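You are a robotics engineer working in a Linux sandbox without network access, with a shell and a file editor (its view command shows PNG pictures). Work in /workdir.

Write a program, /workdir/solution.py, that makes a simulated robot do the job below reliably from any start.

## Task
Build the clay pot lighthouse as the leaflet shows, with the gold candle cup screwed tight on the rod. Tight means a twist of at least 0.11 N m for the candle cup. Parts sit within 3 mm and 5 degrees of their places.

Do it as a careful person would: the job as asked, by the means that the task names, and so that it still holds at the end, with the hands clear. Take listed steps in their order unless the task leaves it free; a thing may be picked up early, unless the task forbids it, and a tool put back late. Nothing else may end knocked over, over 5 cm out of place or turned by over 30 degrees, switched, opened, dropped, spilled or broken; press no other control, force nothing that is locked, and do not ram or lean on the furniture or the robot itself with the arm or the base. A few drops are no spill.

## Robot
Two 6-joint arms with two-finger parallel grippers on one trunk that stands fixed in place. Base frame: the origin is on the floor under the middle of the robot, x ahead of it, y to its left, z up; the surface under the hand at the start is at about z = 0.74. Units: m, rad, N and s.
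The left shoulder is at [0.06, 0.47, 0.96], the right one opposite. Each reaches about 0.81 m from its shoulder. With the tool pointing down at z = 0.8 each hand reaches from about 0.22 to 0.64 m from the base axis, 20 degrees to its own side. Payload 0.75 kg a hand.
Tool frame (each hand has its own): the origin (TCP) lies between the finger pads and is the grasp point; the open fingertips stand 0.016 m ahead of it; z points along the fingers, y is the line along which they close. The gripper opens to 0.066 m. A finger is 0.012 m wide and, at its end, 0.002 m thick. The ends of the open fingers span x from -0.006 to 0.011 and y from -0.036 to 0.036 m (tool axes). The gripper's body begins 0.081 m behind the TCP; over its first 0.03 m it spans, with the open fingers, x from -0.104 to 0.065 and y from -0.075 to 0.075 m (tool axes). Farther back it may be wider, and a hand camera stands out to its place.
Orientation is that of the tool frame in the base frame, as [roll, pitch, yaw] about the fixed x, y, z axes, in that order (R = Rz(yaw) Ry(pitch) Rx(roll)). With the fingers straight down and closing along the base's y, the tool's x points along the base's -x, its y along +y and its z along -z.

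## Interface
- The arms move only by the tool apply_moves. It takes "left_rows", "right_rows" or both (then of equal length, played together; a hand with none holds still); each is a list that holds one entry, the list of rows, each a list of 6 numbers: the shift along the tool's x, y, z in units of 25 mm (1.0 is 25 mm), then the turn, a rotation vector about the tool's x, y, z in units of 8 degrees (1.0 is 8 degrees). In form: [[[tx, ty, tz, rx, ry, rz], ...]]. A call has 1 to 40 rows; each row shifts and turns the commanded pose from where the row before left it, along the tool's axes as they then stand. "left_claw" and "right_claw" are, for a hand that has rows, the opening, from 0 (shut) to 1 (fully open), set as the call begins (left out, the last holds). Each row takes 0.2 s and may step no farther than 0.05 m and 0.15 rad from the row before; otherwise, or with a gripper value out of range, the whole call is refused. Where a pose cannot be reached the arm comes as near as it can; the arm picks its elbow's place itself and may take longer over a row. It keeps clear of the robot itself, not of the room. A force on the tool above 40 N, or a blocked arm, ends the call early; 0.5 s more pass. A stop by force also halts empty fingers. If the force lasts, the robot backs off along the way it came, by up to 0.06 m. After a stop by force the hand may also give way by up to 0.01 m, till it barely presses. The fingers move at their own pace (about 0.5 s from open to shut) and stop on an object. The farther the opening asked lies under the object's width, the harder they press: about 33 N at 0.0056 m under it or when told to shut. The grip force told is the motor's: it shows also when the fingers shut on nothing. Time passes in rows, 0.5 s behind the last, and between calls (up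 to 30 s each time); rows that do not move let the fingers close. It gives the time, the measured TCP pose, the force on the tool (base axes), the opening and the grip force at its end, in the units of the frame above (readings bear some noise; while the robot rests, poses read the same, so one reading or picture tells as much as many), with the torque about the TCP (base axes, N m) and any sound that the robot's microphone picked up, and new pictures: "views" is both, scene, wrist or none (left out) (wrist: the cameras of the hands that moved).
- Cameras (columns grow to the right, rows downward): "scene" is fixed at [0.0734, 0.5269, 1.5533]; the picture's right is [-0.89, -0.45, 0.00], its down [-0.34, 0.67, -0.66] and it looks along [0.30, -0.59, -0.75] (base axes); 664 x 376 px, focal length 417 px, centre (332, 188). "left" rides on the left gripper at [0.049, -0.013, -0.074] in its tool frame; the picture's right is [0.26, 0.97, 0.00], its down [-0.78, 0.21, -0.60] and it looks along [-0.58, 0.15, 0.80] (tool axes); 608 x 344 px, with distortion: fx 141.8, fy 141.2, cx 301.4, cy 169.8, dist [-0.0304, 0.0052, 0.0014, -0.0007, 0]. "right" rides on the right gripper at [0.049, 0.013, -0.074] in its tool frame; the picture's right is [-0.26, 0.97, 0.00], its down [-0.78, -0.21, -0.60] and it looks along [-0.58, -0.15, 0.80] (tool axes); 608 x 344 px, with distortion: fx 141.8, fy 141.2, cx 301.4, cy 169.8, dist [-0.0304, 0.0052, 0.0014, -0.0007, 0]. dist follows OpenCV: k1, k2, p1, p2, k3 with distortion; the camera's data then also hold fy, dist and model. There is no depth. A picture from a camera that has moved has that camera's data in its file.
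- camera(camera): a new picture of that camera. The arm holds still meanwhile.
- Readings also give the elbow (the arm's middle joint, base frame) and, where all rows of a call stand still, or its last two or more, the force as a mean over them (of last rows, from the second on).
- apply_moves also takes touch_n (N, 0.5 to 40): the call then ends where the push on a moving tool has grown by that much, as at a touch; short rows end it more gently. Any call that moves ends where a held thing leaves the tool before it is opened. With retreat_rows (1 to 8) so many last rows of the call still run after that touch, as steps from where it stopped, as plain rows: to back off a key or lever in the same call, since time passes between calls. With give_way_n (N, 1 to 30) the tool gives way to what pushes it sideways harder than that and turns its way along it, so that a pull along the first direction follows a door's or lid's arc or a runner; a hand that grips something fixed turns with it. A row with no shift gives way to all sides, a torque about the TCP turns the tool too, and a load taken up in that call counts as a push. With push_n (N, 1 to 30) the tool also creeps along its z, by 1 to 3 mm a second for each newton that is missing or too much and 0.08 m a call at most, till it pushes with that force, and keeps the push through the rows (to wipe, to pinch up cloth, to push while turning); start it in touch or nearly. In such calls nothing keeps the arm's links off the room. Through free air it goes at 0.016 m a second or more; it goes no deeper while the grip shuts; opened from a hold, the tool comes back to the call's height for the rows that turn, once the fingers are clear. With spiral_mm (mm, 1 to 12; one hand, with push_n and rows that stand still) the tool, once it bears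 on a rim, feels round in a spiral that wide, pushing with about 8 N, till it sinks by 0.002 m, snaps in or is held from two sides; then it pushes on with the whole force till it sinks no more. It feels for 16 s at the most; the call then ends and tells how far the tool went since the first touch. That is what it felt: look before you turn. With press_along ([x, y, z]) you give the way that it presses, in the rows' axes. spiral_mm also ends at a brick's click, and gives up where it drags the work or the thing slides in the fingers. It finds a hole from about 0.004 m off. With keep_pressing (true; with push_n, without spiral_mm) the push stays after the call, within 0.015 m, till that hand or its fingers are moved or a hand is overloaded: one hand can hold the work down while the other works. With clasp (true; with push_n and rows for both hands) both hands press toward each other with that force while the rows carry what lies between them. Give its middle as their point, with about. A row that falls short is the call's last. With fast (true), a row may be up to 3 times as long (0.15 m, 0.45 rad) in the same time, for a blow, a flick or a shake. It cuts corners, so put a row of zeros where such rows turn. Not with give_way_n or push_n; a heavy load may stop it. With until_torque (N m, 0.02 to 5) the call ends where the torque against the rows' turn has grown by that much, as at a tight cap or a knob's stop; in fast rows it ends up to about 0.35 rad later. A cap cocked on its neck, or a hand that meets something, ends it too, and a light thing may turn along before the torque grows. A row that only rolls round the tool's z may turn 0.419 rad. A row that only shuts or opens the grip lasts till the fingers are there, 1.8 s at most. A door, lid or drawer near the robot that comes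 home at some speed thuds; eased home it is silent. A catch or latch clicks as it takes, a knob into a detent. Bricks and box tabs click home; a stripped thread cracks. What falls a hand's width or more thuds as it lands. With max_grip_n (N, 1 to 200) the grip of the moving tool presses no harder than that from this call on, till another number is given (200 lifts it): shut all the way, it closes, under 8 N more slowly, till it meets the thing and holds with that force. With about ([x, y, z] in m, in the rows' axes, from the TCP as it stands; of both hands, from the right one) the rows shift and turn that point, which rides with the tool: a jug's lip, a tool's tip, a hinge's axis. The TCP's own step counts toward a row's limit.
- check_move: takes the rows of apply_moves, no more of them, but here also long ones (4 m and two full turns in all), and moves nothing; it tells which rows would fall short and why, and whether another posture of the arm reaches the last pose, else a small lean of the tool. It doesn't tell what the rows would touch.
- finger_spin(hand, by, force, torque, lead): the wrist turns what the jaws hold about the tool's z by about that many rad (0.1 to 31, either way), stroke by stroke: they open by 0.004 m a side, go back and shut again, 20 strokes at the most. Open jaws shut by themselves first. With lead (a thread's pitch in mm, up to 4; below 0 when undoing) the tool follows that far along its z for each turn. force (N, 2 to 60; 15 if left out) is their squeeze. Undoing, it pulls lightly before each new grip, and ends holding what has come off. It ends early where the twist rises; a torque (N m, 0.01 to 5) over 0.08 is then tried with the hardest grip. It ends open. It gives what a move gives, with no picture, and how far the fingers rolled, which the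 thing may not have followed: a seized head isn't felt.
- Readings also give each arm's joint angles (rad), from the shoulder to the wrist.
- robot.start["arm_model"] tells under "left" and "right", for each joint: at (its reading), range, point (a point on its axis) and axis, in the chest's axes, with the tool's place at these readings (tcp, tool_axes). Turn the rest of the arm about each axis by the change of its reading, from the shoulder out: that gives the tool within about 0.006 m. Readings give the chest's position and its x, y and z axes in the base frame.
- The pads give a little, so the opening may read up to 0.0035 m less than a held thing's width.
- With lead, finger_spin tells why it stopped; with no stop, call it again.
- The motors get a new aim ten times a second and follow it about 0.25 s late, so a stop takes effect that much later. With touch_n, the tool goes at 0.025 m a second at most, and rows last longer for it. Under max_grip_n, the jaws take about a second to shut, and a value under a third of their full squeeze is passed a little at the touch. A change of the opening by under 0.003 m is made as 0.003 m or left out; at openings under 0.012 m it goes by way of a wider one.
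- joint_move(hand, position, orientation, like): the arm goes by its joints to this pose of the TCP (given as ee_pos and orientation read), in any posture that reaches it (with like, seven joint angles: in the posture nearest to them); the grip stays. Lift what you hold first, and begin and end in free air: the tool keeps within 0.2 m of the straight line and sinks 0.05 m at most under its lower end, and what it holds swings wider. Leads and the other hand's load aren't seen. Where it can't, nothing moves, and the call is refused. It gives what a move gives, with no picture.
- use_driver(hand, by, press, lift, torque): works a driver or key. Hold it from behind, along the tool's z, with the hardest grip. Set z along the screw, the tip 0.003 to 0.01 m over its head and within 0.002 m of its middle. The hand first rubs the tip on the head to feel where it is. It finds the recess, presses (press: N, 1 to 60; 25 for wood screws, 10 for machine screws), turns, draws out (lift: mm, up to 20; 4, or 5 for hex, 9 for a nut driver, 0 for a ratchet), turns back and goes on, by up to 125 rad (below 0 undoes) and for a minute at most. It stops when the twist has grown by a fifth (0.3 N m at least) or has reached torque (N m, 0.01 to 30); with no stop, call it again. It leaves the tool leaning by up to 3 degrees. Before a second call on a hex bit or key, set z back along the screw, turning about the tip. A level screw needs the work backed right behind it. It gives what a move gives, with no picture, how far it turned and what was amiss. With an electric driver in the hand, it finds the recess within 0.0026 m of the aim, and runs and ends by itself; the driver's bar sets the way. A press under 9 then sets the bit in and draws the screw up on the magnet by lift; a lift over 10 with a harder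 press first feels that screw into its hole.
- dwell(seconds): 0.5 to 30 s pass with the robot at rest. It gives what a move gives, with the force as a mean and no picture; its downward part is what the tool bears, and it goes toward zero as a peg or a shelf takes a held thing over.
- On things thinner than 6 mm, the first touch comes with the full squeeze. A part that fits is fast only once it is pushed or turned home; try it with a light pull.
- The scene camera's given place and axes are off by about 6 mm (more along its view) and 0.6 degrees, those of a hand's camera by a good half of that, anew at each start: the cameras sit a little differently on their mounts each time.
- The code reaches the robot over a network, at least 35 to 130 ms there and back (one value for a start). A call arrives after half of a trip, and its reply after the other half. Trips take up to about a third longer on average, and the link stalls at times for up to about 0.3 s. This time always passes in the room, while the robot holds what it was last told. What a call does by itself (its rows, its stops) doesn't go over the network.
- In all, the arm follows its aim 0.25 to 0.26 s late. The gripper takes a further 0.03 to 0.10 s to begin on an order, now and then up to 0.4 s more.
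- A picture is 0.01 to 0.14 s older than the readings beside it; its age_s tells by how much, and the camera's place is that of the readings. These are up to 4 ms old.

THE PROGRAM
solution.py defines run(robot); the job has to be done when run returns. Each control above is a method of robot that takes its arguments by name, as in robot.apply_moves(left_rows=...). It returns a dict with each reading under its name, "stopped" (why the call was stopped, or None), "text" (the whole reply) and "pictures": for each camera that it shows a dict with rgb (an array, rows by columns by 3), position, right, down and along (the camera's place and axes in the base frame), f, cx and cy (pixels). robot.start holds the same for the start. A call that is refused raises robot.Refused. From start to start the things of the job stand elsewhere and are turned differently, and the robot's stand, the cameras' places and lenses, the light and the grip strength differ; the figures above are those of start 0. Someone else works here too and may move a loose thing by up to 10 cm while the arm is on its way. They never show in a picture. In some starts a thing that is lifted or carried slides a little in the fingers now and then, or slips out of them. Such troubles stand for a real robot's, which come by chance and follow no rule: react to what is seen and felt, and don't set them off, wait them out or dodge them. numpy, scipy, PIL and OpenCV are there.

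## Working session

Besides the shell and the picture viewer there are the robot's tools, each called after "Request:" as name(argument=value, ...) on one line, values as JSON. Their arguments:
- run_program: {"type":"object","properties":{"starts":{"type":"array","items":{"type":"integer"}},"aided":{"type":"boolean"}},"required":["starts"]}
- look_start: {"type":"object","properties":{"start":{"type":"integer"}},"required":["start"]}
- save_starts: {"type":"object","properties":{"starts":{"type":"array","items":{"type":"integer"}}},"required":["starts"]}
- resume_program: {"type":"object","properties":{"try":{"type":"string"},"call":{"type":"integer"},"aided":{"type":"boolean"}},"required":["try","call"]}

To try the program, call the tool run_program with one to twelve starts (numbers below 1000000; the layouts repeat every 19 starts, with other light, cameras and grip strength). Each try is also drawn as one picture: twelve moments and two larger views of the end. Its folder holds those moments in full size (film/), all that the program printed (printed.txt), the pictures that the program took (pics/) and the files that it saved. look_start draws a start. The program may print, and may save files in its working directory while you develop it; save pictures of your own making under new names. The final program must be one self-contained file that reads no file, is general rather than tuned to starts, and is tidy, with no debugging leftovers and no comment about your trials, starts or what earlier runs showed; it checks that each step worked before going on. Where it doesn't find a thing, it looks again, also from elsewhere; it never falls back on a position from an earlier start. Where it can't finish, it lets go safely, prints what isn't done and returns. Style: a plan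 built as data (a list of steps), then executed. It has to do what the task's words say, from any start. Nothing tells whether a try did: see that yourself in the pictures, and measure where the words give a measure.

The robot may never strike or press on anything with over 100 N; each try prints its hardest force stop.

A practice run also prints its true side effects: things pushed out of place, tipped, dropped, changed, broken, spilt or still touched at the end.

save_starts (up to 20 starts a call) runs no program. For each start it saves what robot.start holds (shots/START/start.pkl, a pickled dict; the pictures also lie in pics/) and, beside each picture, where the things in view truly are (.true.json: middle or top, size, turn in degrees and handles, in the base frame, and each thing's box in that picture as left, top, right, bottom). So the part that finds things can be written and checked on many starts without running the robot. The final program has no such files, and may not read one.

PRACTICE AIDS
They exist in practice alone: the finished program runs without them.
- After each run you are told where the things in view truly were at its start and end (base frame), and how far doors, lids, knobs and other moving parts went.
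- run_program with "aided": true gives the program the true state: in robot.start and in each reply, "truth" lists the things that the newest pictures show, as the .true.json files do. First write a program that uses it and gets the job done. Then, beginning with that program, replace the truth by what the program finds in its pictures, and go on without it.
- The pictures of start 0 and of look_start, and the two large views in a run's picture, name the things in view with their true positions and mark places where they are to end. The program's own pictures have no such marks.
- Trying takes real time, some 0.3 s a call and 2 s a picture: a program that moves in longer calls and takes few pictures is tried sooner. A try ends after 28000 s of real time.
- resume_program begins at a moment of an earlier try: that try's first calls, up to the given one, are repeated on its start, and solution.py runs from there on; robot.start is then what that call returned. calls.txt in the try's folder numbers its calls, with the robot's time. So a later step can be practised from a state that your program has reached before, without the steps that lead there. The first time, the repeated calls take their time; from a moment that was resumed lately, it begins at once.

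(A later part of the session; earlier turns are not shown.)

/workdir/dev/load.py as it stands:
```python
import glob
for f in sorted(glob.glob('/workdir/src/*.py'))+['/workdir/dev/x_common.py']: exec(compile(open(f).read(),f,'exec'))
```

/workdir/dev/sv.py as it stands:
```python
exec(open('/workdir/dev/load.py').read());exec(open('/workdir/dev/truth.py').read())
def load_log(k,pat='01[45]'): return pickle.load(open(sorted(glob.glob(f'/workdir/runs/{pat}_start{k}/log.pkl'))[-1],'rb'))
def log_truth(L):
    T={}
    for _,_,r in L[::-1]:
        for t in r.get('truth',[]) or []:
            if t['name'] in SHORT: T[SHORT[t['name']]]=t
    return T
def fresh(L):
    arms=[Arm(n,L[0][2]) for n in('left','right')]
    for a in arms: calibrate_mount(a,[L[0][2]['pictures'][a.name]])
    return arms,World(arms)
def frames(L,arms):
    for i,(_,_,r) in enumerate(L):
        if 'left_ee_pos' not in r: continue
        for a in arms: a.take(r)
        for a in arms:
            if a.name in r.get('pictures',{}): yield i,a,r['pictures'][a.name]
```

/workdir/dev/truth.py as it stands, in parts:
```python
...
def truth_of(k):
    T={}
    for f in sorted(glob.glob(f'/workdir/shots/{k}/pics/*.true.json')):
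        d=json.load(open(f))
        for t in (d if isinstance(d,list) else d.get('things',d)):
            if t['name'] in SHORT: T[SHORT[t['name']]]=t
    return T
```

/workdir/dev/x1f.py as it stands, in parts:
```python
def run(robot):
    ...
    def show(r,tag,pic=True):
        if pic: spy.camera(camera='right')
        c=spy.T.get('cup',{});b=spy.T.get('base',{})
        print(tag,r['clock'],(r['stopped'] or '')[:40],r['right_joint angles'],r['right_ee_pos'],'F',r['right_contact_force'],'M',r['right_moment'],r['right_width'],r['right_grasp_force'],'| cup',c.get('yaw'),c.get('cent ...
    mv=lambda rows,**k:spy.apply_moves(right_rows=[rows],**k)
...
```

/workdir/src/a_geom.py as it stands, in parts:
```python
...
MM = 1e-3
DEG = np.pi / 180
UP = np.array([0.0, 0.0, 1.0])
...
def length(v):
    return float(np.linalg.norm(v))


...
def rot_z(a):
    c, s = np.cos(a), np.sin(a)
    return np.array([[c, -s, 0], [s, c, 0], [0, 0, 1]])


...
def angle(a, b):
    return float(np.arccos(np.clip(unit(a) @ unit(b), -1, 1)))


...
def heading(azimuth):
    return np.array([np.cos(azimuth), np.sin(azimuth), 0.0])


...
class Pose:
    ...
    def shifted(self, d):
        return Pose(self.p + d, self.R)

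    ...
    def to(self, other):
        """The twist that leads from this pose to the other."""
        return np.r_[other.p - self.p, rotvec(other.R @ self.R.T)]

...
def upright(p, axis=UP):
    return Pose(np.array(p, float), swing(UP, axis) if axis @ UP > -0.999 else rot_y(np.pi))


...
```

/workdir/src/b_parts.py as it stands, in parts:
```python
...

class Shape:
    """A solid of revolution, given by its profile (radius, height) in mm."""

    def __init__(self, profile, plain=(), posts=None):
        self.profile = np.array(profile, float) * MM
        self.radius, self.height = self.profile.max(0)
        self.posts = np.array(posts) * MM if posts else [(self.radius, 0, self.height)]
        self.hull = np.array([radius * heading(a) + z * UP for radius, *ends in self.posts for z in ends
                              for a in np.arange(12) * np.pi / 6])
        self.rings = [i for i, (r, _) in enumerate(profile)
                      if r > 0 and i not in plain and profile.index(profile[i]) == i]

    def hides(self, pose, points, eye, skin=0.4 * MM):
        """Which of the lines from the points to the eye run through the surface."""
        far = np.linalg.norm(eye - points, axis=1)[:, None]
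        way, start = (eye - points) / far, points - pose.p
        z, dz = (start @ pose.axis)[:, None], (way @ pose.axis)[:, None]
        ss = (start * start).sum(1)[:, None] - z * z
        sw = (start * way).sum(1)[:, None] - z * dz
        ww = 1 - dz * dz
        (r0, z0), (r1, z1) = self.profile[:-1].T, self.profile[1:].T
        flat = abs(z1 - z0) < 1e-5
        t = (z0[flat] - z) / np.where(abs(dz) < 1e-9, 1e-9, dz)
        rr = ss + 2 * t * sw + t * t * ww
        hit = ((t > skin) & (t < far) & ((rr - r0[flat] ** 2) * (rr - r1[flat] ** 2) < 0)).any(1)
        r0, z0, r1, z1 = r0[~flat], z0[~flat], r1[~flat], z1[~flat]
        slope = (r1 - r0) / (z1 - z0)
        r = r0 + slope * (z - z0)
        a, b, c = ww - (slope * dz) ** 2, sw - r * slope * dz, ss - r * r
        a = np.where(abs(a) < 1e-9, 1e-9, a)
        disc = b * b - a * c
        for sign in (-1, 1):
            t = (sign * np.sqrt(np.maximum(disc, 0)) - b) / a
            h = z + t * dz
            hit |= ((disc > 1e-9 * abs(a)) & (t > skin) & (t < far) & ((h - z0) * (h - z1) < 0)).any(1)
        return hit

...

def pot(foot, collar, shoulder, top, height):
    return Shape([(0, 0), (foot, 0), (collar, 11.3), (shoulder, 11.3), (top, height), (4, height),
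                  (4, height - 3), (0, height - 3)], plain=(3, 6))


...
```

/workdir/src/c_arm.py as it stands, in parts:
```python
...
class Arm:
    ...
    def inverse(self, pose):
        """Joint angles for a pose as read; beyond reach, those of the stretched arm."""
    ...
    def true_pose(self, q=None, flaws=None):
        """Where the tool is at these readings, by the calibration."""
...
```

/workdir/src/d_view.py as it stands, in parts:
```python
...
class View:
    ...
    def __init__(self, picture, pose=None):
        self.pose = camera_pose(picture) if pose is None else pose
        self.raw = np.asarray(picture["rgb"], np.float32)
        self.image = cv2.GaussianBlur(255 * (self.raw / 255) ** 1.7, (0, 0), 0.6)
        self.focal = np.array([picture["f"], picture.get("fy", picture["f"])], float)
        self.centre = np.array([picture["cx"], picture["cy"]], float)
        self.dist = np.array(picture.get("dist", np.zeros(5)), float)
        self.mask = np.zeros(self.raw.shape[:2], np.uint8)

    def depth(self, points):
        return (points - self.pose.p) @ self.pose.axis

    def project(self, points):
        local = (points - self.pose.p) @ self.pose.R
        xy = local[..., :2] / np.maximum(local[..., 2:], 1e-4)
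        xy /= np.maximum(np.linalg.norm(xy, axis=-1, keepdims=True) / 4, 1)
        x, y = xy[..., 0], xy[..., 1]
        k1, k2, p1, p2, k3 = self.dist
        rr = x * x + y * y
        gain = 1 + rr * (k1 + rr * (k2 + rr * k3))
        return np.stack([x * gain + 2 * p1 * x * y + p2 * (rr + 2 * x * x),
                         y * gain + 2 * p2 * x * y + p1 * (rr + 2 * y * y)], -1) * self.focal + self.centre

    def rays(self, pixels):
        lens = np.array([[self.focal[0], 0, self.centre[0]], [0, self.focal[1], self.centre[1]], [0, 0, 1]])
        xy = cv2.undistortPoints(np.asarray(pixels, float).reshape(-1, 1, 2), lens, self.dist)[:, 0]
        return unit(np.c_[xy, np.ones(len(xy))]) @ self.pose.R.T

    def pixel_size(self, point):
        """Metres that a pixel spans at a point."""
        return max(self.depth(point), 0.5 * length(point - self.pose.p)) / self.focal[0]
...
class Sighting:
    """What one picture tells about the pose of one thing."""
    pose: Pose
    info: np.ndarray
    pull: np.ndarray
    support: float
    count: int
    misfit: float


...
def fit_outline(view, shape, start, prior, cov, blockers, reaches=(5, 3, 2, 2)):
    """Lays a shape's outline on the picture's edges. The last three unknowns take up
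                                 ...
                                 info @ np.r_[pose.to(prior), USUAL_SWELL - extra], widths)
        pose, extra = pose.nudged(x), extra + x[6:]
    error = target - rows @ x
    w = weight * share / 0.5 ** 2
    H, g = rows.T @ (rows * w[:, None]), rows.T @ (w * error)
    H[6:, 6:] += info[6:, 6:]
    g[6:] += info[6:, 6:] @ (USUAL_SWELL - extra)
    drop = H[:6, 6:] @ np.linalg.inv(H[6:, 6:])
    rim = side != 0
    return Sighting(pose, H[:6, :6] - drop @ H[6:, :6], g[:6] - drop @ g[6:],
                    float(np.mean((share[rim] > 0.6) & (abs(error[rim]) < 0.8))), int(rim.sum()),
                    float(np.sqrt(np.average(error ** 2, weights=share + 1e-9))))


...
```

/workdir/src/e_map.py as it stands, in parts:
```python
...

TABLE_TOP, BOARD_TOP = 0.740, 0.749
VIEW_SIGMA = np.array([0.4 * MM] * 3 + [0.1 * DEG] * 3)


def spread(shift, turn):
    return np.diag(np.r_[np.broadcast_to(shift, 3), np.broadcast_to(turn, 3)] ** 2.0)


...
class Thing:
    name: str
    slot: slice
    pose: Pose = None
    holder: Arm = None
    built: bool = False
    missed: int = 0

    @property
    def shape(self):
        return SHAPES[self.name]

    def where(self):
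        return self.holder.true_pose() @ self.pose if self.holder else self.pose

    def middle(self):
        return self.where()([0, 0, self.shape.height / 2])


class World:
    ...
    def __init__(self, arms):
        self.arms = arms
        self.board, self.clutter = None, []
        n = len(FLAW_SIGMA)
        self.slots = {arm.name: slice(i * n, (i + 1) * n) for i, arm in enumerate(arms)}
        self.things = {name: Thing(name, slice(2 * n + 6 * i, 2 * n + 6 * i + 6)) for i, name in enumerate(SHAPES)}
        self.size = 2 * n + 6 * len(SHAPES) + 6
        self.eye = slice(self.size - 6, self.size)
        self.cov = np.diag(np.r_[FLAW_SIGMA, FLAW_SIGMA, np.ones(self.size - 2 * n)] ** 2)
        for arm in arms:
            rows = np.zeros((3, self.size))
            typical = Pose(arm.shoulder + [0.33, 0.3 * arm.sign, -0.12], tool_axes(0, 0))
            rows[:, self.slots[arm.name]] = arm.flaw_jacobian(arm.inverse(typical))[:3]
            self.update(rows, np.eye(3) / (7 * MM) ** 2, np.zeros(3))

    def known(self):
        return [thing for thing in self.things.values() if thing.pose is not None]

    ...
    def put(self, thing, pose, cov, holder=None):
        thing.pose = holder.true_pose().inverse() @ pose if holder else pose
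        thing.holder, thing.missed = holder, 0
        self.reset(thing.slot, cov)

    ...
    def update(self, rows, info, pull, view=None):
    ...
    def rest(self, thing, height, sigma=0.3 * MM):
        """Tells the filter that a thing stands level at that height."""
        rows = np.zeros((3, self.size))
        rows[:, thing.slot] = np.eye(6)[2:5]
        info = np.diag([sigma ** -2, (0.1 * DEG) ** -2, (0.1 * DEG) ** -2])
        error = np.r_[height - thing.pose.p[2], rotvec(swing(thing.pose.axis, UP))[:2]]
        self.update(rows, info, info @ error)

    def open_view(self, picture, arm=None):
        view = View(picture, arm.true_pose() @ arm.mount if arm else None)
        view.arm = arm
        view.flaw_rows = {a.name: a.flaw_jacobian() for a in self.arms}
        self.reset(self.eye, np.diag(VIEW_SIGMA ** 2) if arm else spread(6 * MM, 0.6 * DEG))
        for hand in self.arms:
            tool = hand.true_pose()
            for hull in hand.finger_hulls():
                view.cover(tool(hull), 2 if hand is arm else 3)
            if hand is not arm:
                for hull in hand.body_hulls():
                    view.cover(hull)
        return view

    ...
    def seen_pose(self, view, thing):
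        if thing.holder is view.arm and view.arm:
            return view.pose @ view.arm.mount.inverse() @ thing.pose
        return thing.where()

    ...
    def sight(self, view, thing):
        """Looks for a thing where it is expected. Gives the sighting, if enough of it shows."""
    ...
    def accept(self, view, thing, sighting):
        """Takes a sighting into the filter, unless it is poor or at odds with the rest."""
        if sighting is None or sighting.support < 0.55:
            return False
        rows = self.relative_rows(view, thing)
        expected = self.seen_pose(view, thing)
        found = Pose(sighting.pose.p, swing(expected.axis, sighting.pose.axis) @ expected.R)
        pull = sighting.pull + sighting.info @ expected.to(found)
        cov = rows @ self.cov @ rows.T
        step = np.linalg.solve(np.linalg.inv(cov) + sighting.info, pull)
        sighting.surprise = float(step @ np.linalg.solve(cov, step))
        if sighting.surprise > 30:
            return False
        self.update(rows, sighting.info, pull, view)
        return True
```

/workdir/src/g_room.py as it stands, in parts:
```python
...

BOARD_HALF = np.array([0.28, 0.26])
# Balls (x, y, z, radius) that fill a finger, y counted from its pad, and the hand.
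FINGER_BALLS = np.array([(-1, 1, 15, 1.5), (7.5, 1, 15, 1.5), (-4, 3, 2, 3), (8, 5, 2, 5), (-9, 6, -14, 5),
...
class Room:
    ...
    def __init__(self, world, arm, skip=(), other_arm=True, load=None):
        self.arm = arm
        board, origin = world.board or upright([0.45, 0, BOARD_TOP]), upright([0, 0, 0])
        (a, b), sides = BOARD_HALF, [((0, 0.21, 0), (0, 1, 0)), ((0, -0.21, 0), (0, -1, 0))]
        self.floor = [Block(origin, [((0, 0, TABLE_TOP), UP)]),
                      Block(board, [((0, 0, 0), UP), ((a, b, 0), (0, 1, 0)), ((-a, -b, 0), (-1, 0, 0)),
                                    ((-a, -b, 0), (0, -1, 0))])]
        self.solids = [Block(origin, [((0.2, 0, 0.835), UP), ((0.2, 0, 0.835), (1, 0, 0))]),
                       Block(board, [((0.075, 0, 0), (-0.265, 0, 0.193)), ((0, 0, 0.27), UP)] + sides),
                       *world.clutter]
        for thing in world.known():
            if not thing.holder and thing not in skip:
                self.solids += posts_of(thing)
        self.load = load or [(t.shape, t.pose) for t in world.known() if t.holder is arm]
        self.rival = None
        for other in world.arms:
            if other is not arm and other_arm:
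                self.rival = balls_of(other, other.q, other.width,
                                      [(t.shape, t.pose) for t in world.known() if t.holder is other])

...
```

View /workdir/tmp/o.png

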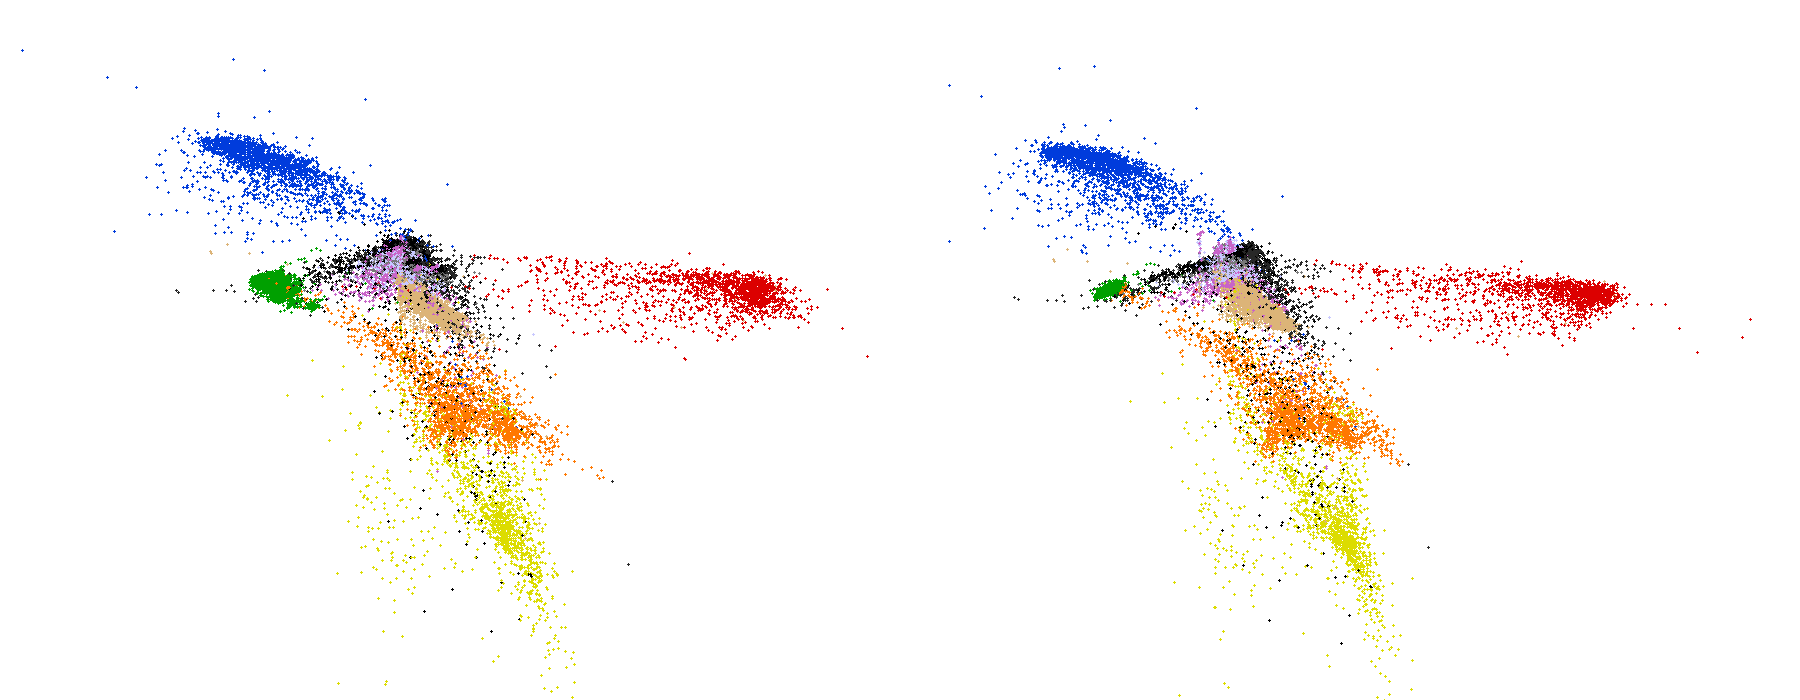

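```bash
cd /workdir; python3 - <<'E'
s=open('src/b_parts.py').read()
a=s.index('    def __init__(self, profile');b=s.index('    def hides(')
s=s[:a]+'''    def __init__(self, paint, profile, plain=(), posts=None):
        self.paint = paint
        self.profile = np.array(profile, float) * MM
        self.radius, self.height = self.profile.max(0)
        self.posts = np.array(posts) * MM if posts else [(self.radius, 0, self.height)]
        self.hull = circles([(radius, z) for radius, *ends in self.posts for z in ends], 12)
        self.rings = [i for i, (r, _) in enumerate(profile)
                      if r > 0 and i not in plain and profile.index(profile[i]) == i]
        # The corners of the convex body without a thin rod, and the tilts at which it can lie on a side.
        solid = np.array([point for point in profile if point[0] > 3.2], np.float32)
        corners = cv2.convexHull(solid)[:, 0] * MM
        self.body = circles(corners, 20)
        self.side_tilts = [np.arctan2(dz, dr) for dr, dz in np.roll(corners, -1, 0) - corners if dz > 6 * MM]

'''+s[b:]
s=s.replace('''class Shape:
    """A solid of revolution, given by its profile (radius, height) in mm."""
''','''def circles(rings, count):
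    return np.array([r * heading(a) + z * UP for r, z in rings for a in np.arange(count) * 2 * np.pi / count])


class Shape:
    """A solid of revolution, given by its profile (radius, height) in mm. Its plain corners
    show no edge; its posts (radius, from, to) are cylinders that enclose it."""
''')
a=s.index('def pot(')
s=s[:a]+'''def pot(paint, foot, collar, shoulder, top, height):
    return Shape(paint, [(0, 0), (foot, 0), (collar, 11.3), (shoulder, 11.3), (top, height), (4, height),
                         (4, height - 3), (0, height - 3)], plain=(3, 6))


SHAPES = {
    "base": Shape("white", [(0, 0), (59.3, 0), (57.4, 19), (2.95, 19), (2.95, 161.7), (0, 161.7)], plain=(3,),
                  posts=[(60, 0, 20), (6, 20, 162)]),
    "red": pot("red", 32.4, 32.8, 31.4, 22.7, 56.1),
    "white": pot("white", 28.8, 29.4, 26.7, 19.3, 48),
    "blue": pot("blue", 25.5, 25.9, 23.3, 16, 40.2),
    "saucer": Shape("dark", [(3.5, 0), (29.9, 0), (29.9, 11.7), (28, 11.7), (28, 3), (3.5, 3), (3.5, 0)],
                    plain=(0, 3, 4)),
    "cup": Shape("yellow", [(0, 0), (12, 0), (12, 13), (21.45, 13), (21.45, 23.3), (20.1, 23.3), (20.1, 15), (0, 15)],
                 plain=(2, 5, 6)),
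    "candle": Shape("white", [(0, 0), (19, 0), (19, 16.8), (2.1, 16.8), (4.1, 20.9), (3.9, 26.8), (0, 33.3)],
                    plain=(3, 4, 5), posts=[(19, 0, 17), (4, 17, 33)]),
    "tube": Shape("yellow", [(23.4, 0), (25.45, 0), (25.45, 61.2), (23.4, 61.2), (23.4, 0)], plain=(0, 3)),
    "roof": Shape("dark", [(0, 0), (20, 0), (20, 9.8), (30.2, 9.8), (4.2, 26.2), (8.5, 28.2), (8.5, 38.2), (4.5, 42),
                           (0, 42)], plain=(2, 4, 7), posts=[(30, 0, 14), (20, 14, 21), (9, 21, 42)]),
}
'''
open('src/b_parts.py','w').write(s)

s=open('src/d_view.py').read()
s=s.replace('''        self.mask = np.zeros(self.raw.shape[:2], np.uint8)
''','''        self.mask = np.zeros(self.raw.shape[:2], np.uint8)
        colour = cv2.GaussianBlur(self.raw, (0, 0), 0.7) + 10
        self.level = colour[..., 1] - 10
        self.redness, self.blueness = np.log(colour[..., 0] / colour[..., 1]), np.log(colour[..., 2] / colour[..., 1])

    def painted(self, paint):
        """Masks of the pixels of one colour, from a lenient reading of it to a strict one."""
        red, blue, level = self.redness, self.blueness, self.level
        grey = (red > -0.17) & (red < 0.25) & (blue < 0.14)
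        return {"red": lambda: [(red > t) & (blue > -0.45) for t in (0.3, 0.55)],
                "blue": lambda: [blue > t for t in (0.06, 0.18)],
                "yellow": lambda: [(blue < -t) & (red < 0.5) for t in (0.24, 0.34, 0.48, 0.75)],
                "white": lambda: [grey & (level > 130) & (blue > -t) for t in (0.24, 0.17, 0.12, 0.08, 0.04)],
                "dark": lambda: [grey & (blue > -0.25) & (level < t) for t in (190, 150, 115)],
                "green": lambda: [(red < -0.17) & (blue < 0.02)]}[paint]()

    def silhouette(self, points):
        """The mask of the convex body with these corners."""
        mask = np.zeros_like(self.mask)
        if self.depth(points).min() > 0.01:
            cv2.fillConvexPoly(mask, cv2.convexHull(np.round(self.project(points) * 8).astype(np.int32)), 1, shift=3)
        return mask
''')
s=s.replace('''    support: float
    count: int
    misfit: float
''','''    support: float
    detail: float
''')
s=s.replace('''    rim = side != 0
    return Sighting(pose, H[:6, :6] - drop @ H[6:, :6], g[:6] - drop @ g[6:],
                    float(np.mean((share[rim] > 0.6) & (abs(error[rim]) < 0.8))), int(rim.sum()),
                    float(np.sqrt(np.average(error ** 2, weights=share + 1e-9))))
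''','''    met = (share > 0.6) & (abs(error) < 0.8)
    return Sighting(pose, H[:6, :6] - drop @ H[6:, :6], g[:6] - drop @ g[6:], met[side != 0].mean(),
                    np.mean(share * np.exp(-2 * error ** 2)))
''')
s=s.replace('''    """What one picture tells about the pose of one thing."""''','''    """What one picture tells about the pose of one thing; support is the share of its rim that
    met an edge, detail how closely all its lines did."""''')
open('src/d_view.py','w').write(s)

s=open('src/e_map.py').read()
s=s.replace("TABLE_TOP, BOARD_TOP = 0.740, 0.749\n","TABLE_TOP, BOARD_TOP = 0.740, 0.749\nBOARD_HALF = np.array([0.28, 0.26])\nLEAFLET_FOOT, LEAFLET_HALF, LEAFLET_TOP = 0.078, 0.21, np.array([0.271, 0, 0.265])\n")
s=s.replace("self.board, self.clutter = None, []","self.board, self.floor_marks = None, []")
s=s.replace("    missed: int = 0\n","    seen: int = 0\n    missed: int = 0\n")
s=s.replace("thing.holder, thing.missed = holder, 0","thing.holder, thing.seen, thing.missed = holder, 0, 0")
s=s.replace('''    def open_view(''','''    def ground(self, p):
        """The height of the surface under a point, how far it lies outside the board, and which way is out."""
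        local = self.board.inverse()(p)[:2]
        i = np.argmax(abs(local) - BOARD_HALF)
        beyond = abs(local[i]) - BOARD_HALF[i]
        return BOARD_TOP if beyond < 0 else TABLE_TOP, beyond, self.board.R[:, i] * np.sign(local[i])

    def on_edge(self, shape, p):
        return -0.015 < self.ground(p)[1] < shape.radius + 0.02

    def drop(self, thing):
        """Tells the filter that a thing lies on the board or the table."""
        height, edge = self.ground(thing.middle())[0], self.on_edge(thing.shape, thing.middle())
        if not edge and angle(thing.pose.axis, UP) < 12 * DEG:
            self.rest(thing, height)
        else:
            rows = np.zeros((1, self.size))
            rows[0, thing.slot][2] = 1
            error = ((TABLE_TOP + BOARD_TOP) / 2 if edge else height) - thing.pose(thing.shape.body)[:, 2].min()
            self.update(rows, np.eye(1) / (4 * MM) ** 2, np.array([error]) / (4 * MM) ** 2)

    def open_view(''')
s=s.replace("        self.update(rows, sighting.info, pull, view)\n        return True","        self.update(rows, sighting.info, pull, view)\n        thing.seen, thing.missed = thing.seen + 1, 0\n        return True")
open('src/e_map.py','w').write(s)
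s=open('src/g_room.py').read()
s=s.replace("BOARD_HALF = np.array([0.28, 0.26])\n","").replace("""(0, 0, 0.27), UP)] + sides),
                       *world.clutter]""","""(0, 0, 0.27), UP)] + sides)]""")
open('src/g_room.py','w').write(s)
E
cat > src/e_search.py <<'E'


# ---------------------------------------------------------------- finding things

WORK_AREA = np.array([[0.19, -0.62], [0.74, 0.62]])
KERNEL = np.ones((3, 3), np.uint8)


def on_level(origin, rays, height):
    return origin + rays * ((height - origin[2]) / np.minimum(rays[..., 2:], -1e-3))


def in_work_area(points):
    return np.all((points[..., :2] > WORK_AREA[0]) & (points[..., :2] < WORK_AREA[1]), -1)


def mark_floor(world, view):
    """Notes which rays of a view met the green board, and which met something light."""
    rows, cols = np.mgrid[2:view.mask.shape[0]:4, 2:view.mask.shape[1]:4].reshape(2, -1)
    green = view.painted("green")[0][rows, cols]
    rays = view.rays(np.c_[cols, rows])
    keep = (view.mask[rows, cols] == 0) & (green | (view.level[rows, cols] > 150)) & (rays[:, 2] < -0.45)
    world.floor_marks.append((view.arm, view.arm.q, rays[keep] @ view.pose.R, np.where(green[keep], 1.0, -1.0)))


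def fit_board(world, cell=4 * MM):
    """Lays the stretch of board before the leaflet where it holds most green and least else."""
    points, votes = [], []
    for arm, q, rays, vote in world.floor_marks:
        eye = arm.true_pose(q) @ arm.mount
        points.append(on_level(eye.p, rays @ eye.R.T, BOARD_TOP))
        votes.append(vote)
    points, votes = np.vstack(points), np.concatenate(votes)
    size = np.round(np.array([BOARD_HALF[0] + LEAFLET_FOOT, 2 * BOARD_HALF[1]]) / cell).astype(int)
    edges = [np.arange(0, 0.9, cell), np.arange(-0.8, 0.8, cell)]
    best = -np.inf
    for yaw in np.arange(-15, 15.1, 1) * DEG:
        turned = points @ rot_z(yaw)
        total = cv2.integral(np.histogram2d(turned[:, 0], turned[:, 1], edges, weights=votes)[0])
        total = total[size[0]:] - total[:-size[0]]
        total = total[:, size[1]:] - total[:, :-size[1]]
        if total.max() > best:
            best, (i, j) = total.max(), np.unravel_index(total.argmax(), total.shape)
            world.board = Pose(rot_z(yaw) @ [edges[0][i] + BOARD_HALF[0], edges[1][j] + BOARD_HALF[1], BOARD_TOP],
                               rot_z(yaw))


def leaflet_mask(world, view):
    ends = np.linspace([LEAFLET_FOOT + 0.005, 0, 0], LEAFLET_TOP, 8)
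    face = world.board(np.vstack([ends + [0, y, 0] for y in np.linspace(-LEAFLET_HALF, LEAFLET_HALF, 9)]))
    face = face[view.depth(face) > 0.03]
    return view.silhouette(face) if len(face) > 2 else 0


def patches(world, view, thing, hidden):
    """Convex masks of the patches of a thing's colour that have about its size, each with its middle."""
    found = []
    for mask in view.painted(thing.shape.paint):
        mask = cv2.morphologyEx((mask & (hidden == 0)).astype(np.uint8), cv2.MORPH_OPEN, KERNEL)
        for contour in cv2.findContours(mask, cv2.RETR_EXTERNAL, cv2.CHAIN_APPROX_SIMPLE)[0]:
            hull = cv2.convexHull(contour)
            if cv2.contourArea(hull) < 40 or cv2.contourArea(contour) < 0.3 * cv2.contourArea(hull):
                continue
            patch = cv2.fillConvexPoly(np.zeros_like(mask), hull, 1)
            ray = view.rays(centroid(patch))[0]
            point = on_level(view.pose.p, ray, BOARD_TOP + 0.015)
            if not in_work_area(point) or angle(ray, view.pose.axis) > 62 * DEG or ray[2] > -0.4:
                continue
            if world.board.inverse()(point)[0] > LEAFLET_FOOT + 0.03 and world.ground(point)[1] < -0.05:
                continue
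            usual = view.silhouette(upright(point - 0.015 * UP)(thing.shape.body)).sum()
            if 0.3 * usual < patch.sum() < 2.4 * usual and all(overlap(patch, other, hidden) < 0.9 for other, _ in found):
                found.append((patch, point))
    return found


def centroid(mask):
    moments = cv2.moments(mask, True)
    return np.array([moments["m10"], moments["m01"]]) / max(moments["m00"], 1)


def overlap(a, b, hidden):
    """Intersection over union of two masks, where the view is free."""
    free = hidden == 0
    return np.count_nonzero(a & b & free) / max(np.count_nonzero((a | b) & free), 1)


def resting_axes(world, shape, p):
    """The axes with which a shape can rest at a place, each with a mark for how unusual it is."""
    axes = [(UP, 0), (-UP, 0.12)]
    if world.on_edge(shape, p):
        axes += [(np.cos(t) * UP + np.sin(t) * world.ground(p)[2], 0.02) for t in np.array([13, 24, 38, 52]) * DEG]
    return axes + [(np.cos(t) * UP + np.sin(t) * heading(a), 0.12)
                   for t in shape.side_tilts for a in np.arange(12) * np.pi / 6]


def search(world, view, thing):
    """Looks for a loose thing anywhere in a view, in any posture. Gives the best mark and its sighting."""
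    shape = thing.shape
    others = [other for other in world.known() if other is not thing]
    hidden = view.mask | leaflet_mask(world, view)
    for other in others:
        if other.shape.paint == shape.paint and not other.missed:
            hidden = hidden | cv2.dilate(view.silhouette(world.seen_pose(view, other)(other.shape.body)), KERNEL)
    guesses = []
    for patch, point in patches(world, view, thing, hidden):
        floor, middle = world.ground(point)[0], centroid(patch)
        doubt = 0
        if shape.paint == "dark":
            knob = np.count_nonzero(view.painted("yellow")[1] & patch) > 0.015 * patch.sum()
            doubt = 0.25 * (knob != (thing.name == "roof"))
        for axis, odd in resting_axes(world, shape, point):
            pose = upright([0, 0, 0], axis)
            body = pose(shape.body)
            centre = body.mean(0)
            height = floor - body[:, 2].min() + centre[2]
            pose = pose.shifted(on_level(view.pose.p, view.rays(middle)[0], height) - centre)
            shown = view.silhouette(pose(shape.body)) & (hidden == 0)
            if shown.any():
                ends = on_level(view.pose.p, view.rays([centroid(shown), middle]), height)
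                pose = pose.shifted(ends[1] - ends[0])
                fit = overlap(view.silhouette(pose(shape.body)), patch, hidden)
                guesses.append((fit - odd / 2 - doubt, odd + doubt, pose, patch))
    best = (0, None)
    for _, odd, pose, patch in sorted(guesses, key=lambda guess: -guess[0])[:10]:
        blockers = [(other.shape, world.seen_pose(view, other)) for other in others
                    if other.name != "tube" and not other.missed and length(other.middle() - pose.p) < 0.2]
        sighting = fit_outline(view, shape, pose, pose, spread([8 * MM, 8 * MM, 5 * MM], 5 * DEG), blockers)
        if sighting:
            outline = view.silhouette(sighting.pose(shape.body))
            shown = np.count_nonzero(outline & (hidden == 0)) / max(outline.sum(), 1)
            mark = overlap(outline, patch, hidden) + sighting.detail - odd - 2 * max(0, 0.8 - shown)
            if mark > best[0] and sighting.support > 0.6:
                best = (mark, sighting)
    return best
E
cat > /tmp/a.py <<'E'
exec(open('/workdir/dev/sv.py').read())
import sys
res=[]
for k in range(19):
    L=load_log(k);T={**truth_of(k),**log_truth(L)};arms,W=fresh(L)
    b=T['board'];W.board=Pose(np.array([*b['centre'][:2],BOARD_TOP]),rot_z((b['yaw']+90)*DEG))
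    for n,t in W.things.items():
        if T[n]['tilt']<3: W.put(t,upright([*T[n]['centre'][:2],T[n]['foot_top_z'][0]]),spread(1*MM,.3*DEG))
    for i,a,pic in frames(L,arms):
        v=W.open_view(pic,a);[W.accept(v,t,W.sight(v,t)) for t in sorted(W.known(),key=lambda t:-t.shape.radius)]
    P={n:t.pose for n,t in W.things.items()}
    for t in W.things.values(): t.pose=None
    for i,a,pic in frames(L,arms):
        v=W.open_view(pic,a);mark_floor(W,v)
        for n,t in W.things.items():
            m,g=search(W,v,t)
            if g: res.append((k,i,a.name,n,m,length(g.pose([0,0,t.shape.height/2])[:2]-T[n]['centre'][:2]),angle(g.pose.axis,UP)/DEG,T[n]['tilt'],g.support))
    B=W.board;fit_board(W);print(k,'board',B.to(W.board)[[0,1,5]]*[1e3,1e3,1/DEG])
pickle.dump(res,open('/workdir/tmp/res.pkl','wb'))
for n in SHAPES:
    R=[r for r in res if r[3]==n];good=np.array([r[4] for r in R if r[5]<.025]);
    print(n,'good',len(good),np.percentile(good,[5,25,50,95]),'false',[(r[0],r[1],r[2][0],round(r[4],2)) for r in R if r[5]>=.025 and r[4]>1.05])
    print('    tilt off',[(r[0],r[1],r[2][0],round(r[4],2),round(r[6]),r[7]) for r in R if r[5]<.025 and abs(r[6]-r[7])>10 and r[4]>1.2],'best per start',np.array([max([r[4] for r in R if r[0]==k and r[5]<.025]+[0]) for k in range(19)]).round(1))
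E
time python3 /tmp/a.py
```

```text
0 board [0. 0. 0.]
1 board [2. 0. 0.]
2 board [ 2.294 -1.86   0.   ]
3 board [2.267 3.427 0.   ]
4 board [-1.036  2.614  0.   ]
5 board [-0.261  0.293  1.   ]
6 board [0. 2. 0.]
7 board [-3.232 -1.966 -1.   ]
8 board [0.588 1.08  0.   ]
9 board [2.816 2.614 0.   ]
10 board [ 2.249 -0.232  0.   ]
11 board [1.992 3.086 0.   ]
12 board [1.567 2.373 0.   ]
13 board [1.63  0.311 0.   ]
14 board [0. 0. 0.]
15 board [1.682 2.771 1.   ]
16 board [2. 0. 0.]
17 board [0. 2. 0.]
18 board [2. 4. 0.]
base good 77 [0.817 1.302 1.485 1.577] false [(6, 6, 'l', np.float64(1.32))]
    tilt off [(5, 0, 'r', np.float64(1.54), 174, 0)] best per start [1.5 1.5 1.6 1.6 1.5 1.5 1.6 1.6 1.5 1.6 1.6 1.5 1.5 1.5 1.6 1.5 1.6 1.6 1.5]
red good 58 [0.651 1.575 1.625 1.748] false []
    tilt off [(4, 3, 'l', np.float64(1.24), 24, 12)] best per start [1.8 1.6 1.7 1.7 1.8 1.7 1.7 1.7 1.7 1.8 1.7 1.7 1.7 1.6 1.7 1.7 1.7 1.7 1.6]
white good 78 [1.231 1.436 1.562 1.692] false [(0, 3, 'l', np.float64(1.3)), (6, 6, 'r', np.float64(1.06)), (8, 3, 'l', np.float64(1.18)), (8, 6, 'r', np.float64(1.15)), (10, 3, 'l', np.float64(1.17)), (14, 0, 'l', np.float64(1.25)), (14, 6, 'r', np.float64(1.11)), (17, 6, 'l', np.float64(1.11))]
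    tilt off [(2, 0, 'r', np.float64(1.6), 175, 0), (4, 6, 'r', np.float64(1.63), 174, 0), (5, 0, 'r', np.float64(1.62), 176, 0), (7, 0, 'r', np.float64(1.61), 175, 0), (9, 0, 'r', np.float64(1.69), 180, 0), (12, 0, 'r', np.float64(1.72), 179, 0), (13, 0, 'r', np.float64(1.68), 177, 0)] best per start [1.6 1.6 1.6 1.6 1.6 1.6 1.6 1.7 1.5 1.7 1.6 1.7 1.7 1.7 1.6 1.6 1.7 1.5 1.7]
blue good 77 [1.003 1.562 1.677 1.759] false []
    tilt off [] best per start [1.6 1.7 1.8 1.7 1.8 1.6 1.7 1.6 1.7 1.8 1.8 1.7 1.7 1.8 1.6 1.7 1.8 1.8 1.6]
saucer good 61 [1.002 1.368 1.541 1.694] false [(0, 0, 'l', np.float64(1.2)), (0, 6, 'l', np.float64(1.19)), (1, 0, 'r', np.float64(1.18)), (1, 3, 'r', np.float64(1.16)), (2, 3, 'l', np.float64(1.45)), (2, 6, 'r', np.float64(1.21)), (3, 3, 'l', np.float64(1.2)), (3, 3, 'r', np.float64(1.16)), (4, 3, 'l', np.float64(1.07)), (5, 3, 'r', np.float64(1.12)), (6, 3, 'r', np.float64(1.23)), (8, 6, 'r', np.float64(1.29)), (9, 3, 'r', np.float64(1.05)), (10, 3, 'l', np.float64(1.11)), (11, 3, 'l', np.float64(1.07)), (14, 0, 'l', np.float64(1.32)), (14, 0, 'r', np.float64(1.22)), (14, 3, 'r', np.float64(1.33)), (17, 3, 'r', np.float64(1.12)), (18, 0, 'r', np.float64(1.18)), (18, 6, 'l', np.float64(1.2))]
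    tilt off [] best per start [1.6 1.7 1.6 1.4 1.7 1.6 1.6 1.7 1.5 1.6 1.7 1.5 1.6 1.7 1.7 1.4 1.7 1.8 1.6]
cup good 67 [1.075 1.501 1.606 1.724] false [(10, 6, 'l', np.float64(1.12)), (11, 0, 'r', np.float64(1.06)), (12, 0, 'l', np.float64(1.05))]
    tilt off [(7, 0, 'r', np.float64(1.31), 14, 0), (10, 0, 'r', np.float64(1.4), 11, 0), (10, 3, 'r', np.float64(1.5), 58, 0), (17, 0, 'l', np.float64(1.6), 11, 0), (18, 3, 'l', np.float64(1.62), 22, 41)] best per start [1.7 1.7 1.7 1.7 1.7 1.8 1.5 1.5 1.7 1.7 1.6 1.6 1.6 1.4 1.7 1.6 1.7 1.6 1.6]
candle good 70 [1.22  1.524 1.603 1.757] false [(7, 0, 'r', np.float64(1.17)), (7, 6, 'r', np.float64(1.24)), (8, 0, 'r', np.float64(1.17)), (8, 3, 'r', np.float64(1.18)), (10, 0, 'r', np.float64(1.25)), (12, 0, 'l', np.float64(1.26)), (14, 3, 'l', np.float64(1.57)), (14, 6, 'r', np.float64(1.24)), (15, 3, 'l', np.float64(1.07)), (17, 6, 'r', np.float64(1.19))]
    tilt off [(0, 0, 'l', np.float64(1.62), 12, 0), (0, 0, 'r', np.float64(1.56), 151, 0), (0, 6, 'l', np.float64(1.58), 179, 0), (1, 0, 'r', np.float64(1.21), 147, 0), (3, 0, 'r', np.float64(1.23), 143, 18), (5, 3, 'r', np.float64(1.59), 151, 0), (5, 6, 'r', np.float64(1.58), 18, 0), (7, 0, 'l', np.float64(1.68), 12, 0), (9, 0, 'l', np.float64(1.69), 14, 0), (9, 0, 'r', np.float64(1.5), 22, 0), (10, 0, 'l', np.float64(1.72), 10, 0), (11, 0, 'r', np.float64(1.52), 149, 0), (12, 0, 'r', np.float64(1.73), 10, 0), (12, 6, 'r', np.float64(1.6), 17, 0), (13, 0, 'r', np.float64(1.72), 12, 0), (13, 3, 'r', np.float64(1.65), 18, 0), (14, 0, 'r', np.float64(1.5), 146, 0), (15, 0, 'l', np.float64(1.28), 49, 26), (15, 3, 'r', np.float64(1.35), 4, 26), (16, 6, 'l', np.float64(1.36), 178, 0), (17, 6, 'l', np.float64(1.66), 15, 0), (18, 0, 'l', np.float64(1.56), 149, 0), (18, 6, 'l', np.float64(1.59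), 151, 0)] best per start [1.6 1.5 1.6 1.6 1.7 1.8 1.7 1.7 1.5 1.8 1.8 1.6 1.7 1.7 1.5 1.6 1.7 1.8 1.8]
tube good 73 [1.172 1.575 1.651 1.772] false [(3, 3, 'r', np.float64(1.24))]
    tilt off [(0, 0, 'l', np.float64(1.34), 17, 0), (15, 0, 'l', np.float64(1.64), 178, 0)] best per start [1.8 1.7 1.8 1.4 1.7 1.7 1.7 1.8 1.6 1.8 1.7 1.7 1.7 1.6 1.7 1.7 1.7 1.8 1.7]
roof good 64 [1.151 1.348 1.426 1.587] false [(1, 6, 'r', np.float64(1.3)), (2, 0, 'l', np.float64(1.19)), (2, 6, 'l', np.float64(1.12)), (4, 0, 'l', np.float64(1.12)), (5, 0, 'l', np.float64(1.17)), (5, 6, 'r', np.float64(1.24)), (9, 0, 'l', np.float64(1.16)), (10, 3, 'r', np.float64(1.24)), (11, 0, 'l', np.float64(1.12)), (12, 6, 'l', np.float64(1.08)), (13, 0, 'l', np.float64(1.08)), (14, 6, 'l', np.float64(1.1)), (15, 0, 'r', np.float64(1.22)), (17, 6, 'r', np.float64(1.32)), (18, 6, 'r', np.float64(1.19))]
    tilt off [(1, 6, 'l', np.float64(1.31), 15, 0), (3, 3, 'l', np.float64(1.21), 13, 0), (4, 3, 'r', np.float64(1.48), 10, 0), (8, 0, 'l', np.float64(1.36), 10, 0), (8, 3, 'r', np.float64(1.45), 10, 0), (14, 0, 'l', np.float64(1.5), 11, 0), (17, 3, 'l', np.float64(1.23), 12, 0), (18, 0, 'l', np.float64(1.41), 11, 0)] best per start [1.5 1.4 1.6 1.5 1.8 1.4 1.6 1.6 1.6 1.4 1.6 1.2 1.4 1.4 1.7 1.4 1.5 1.5 1.4]
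real	2m4.551s
user	2m7.514s
sys	0m1.348s
```

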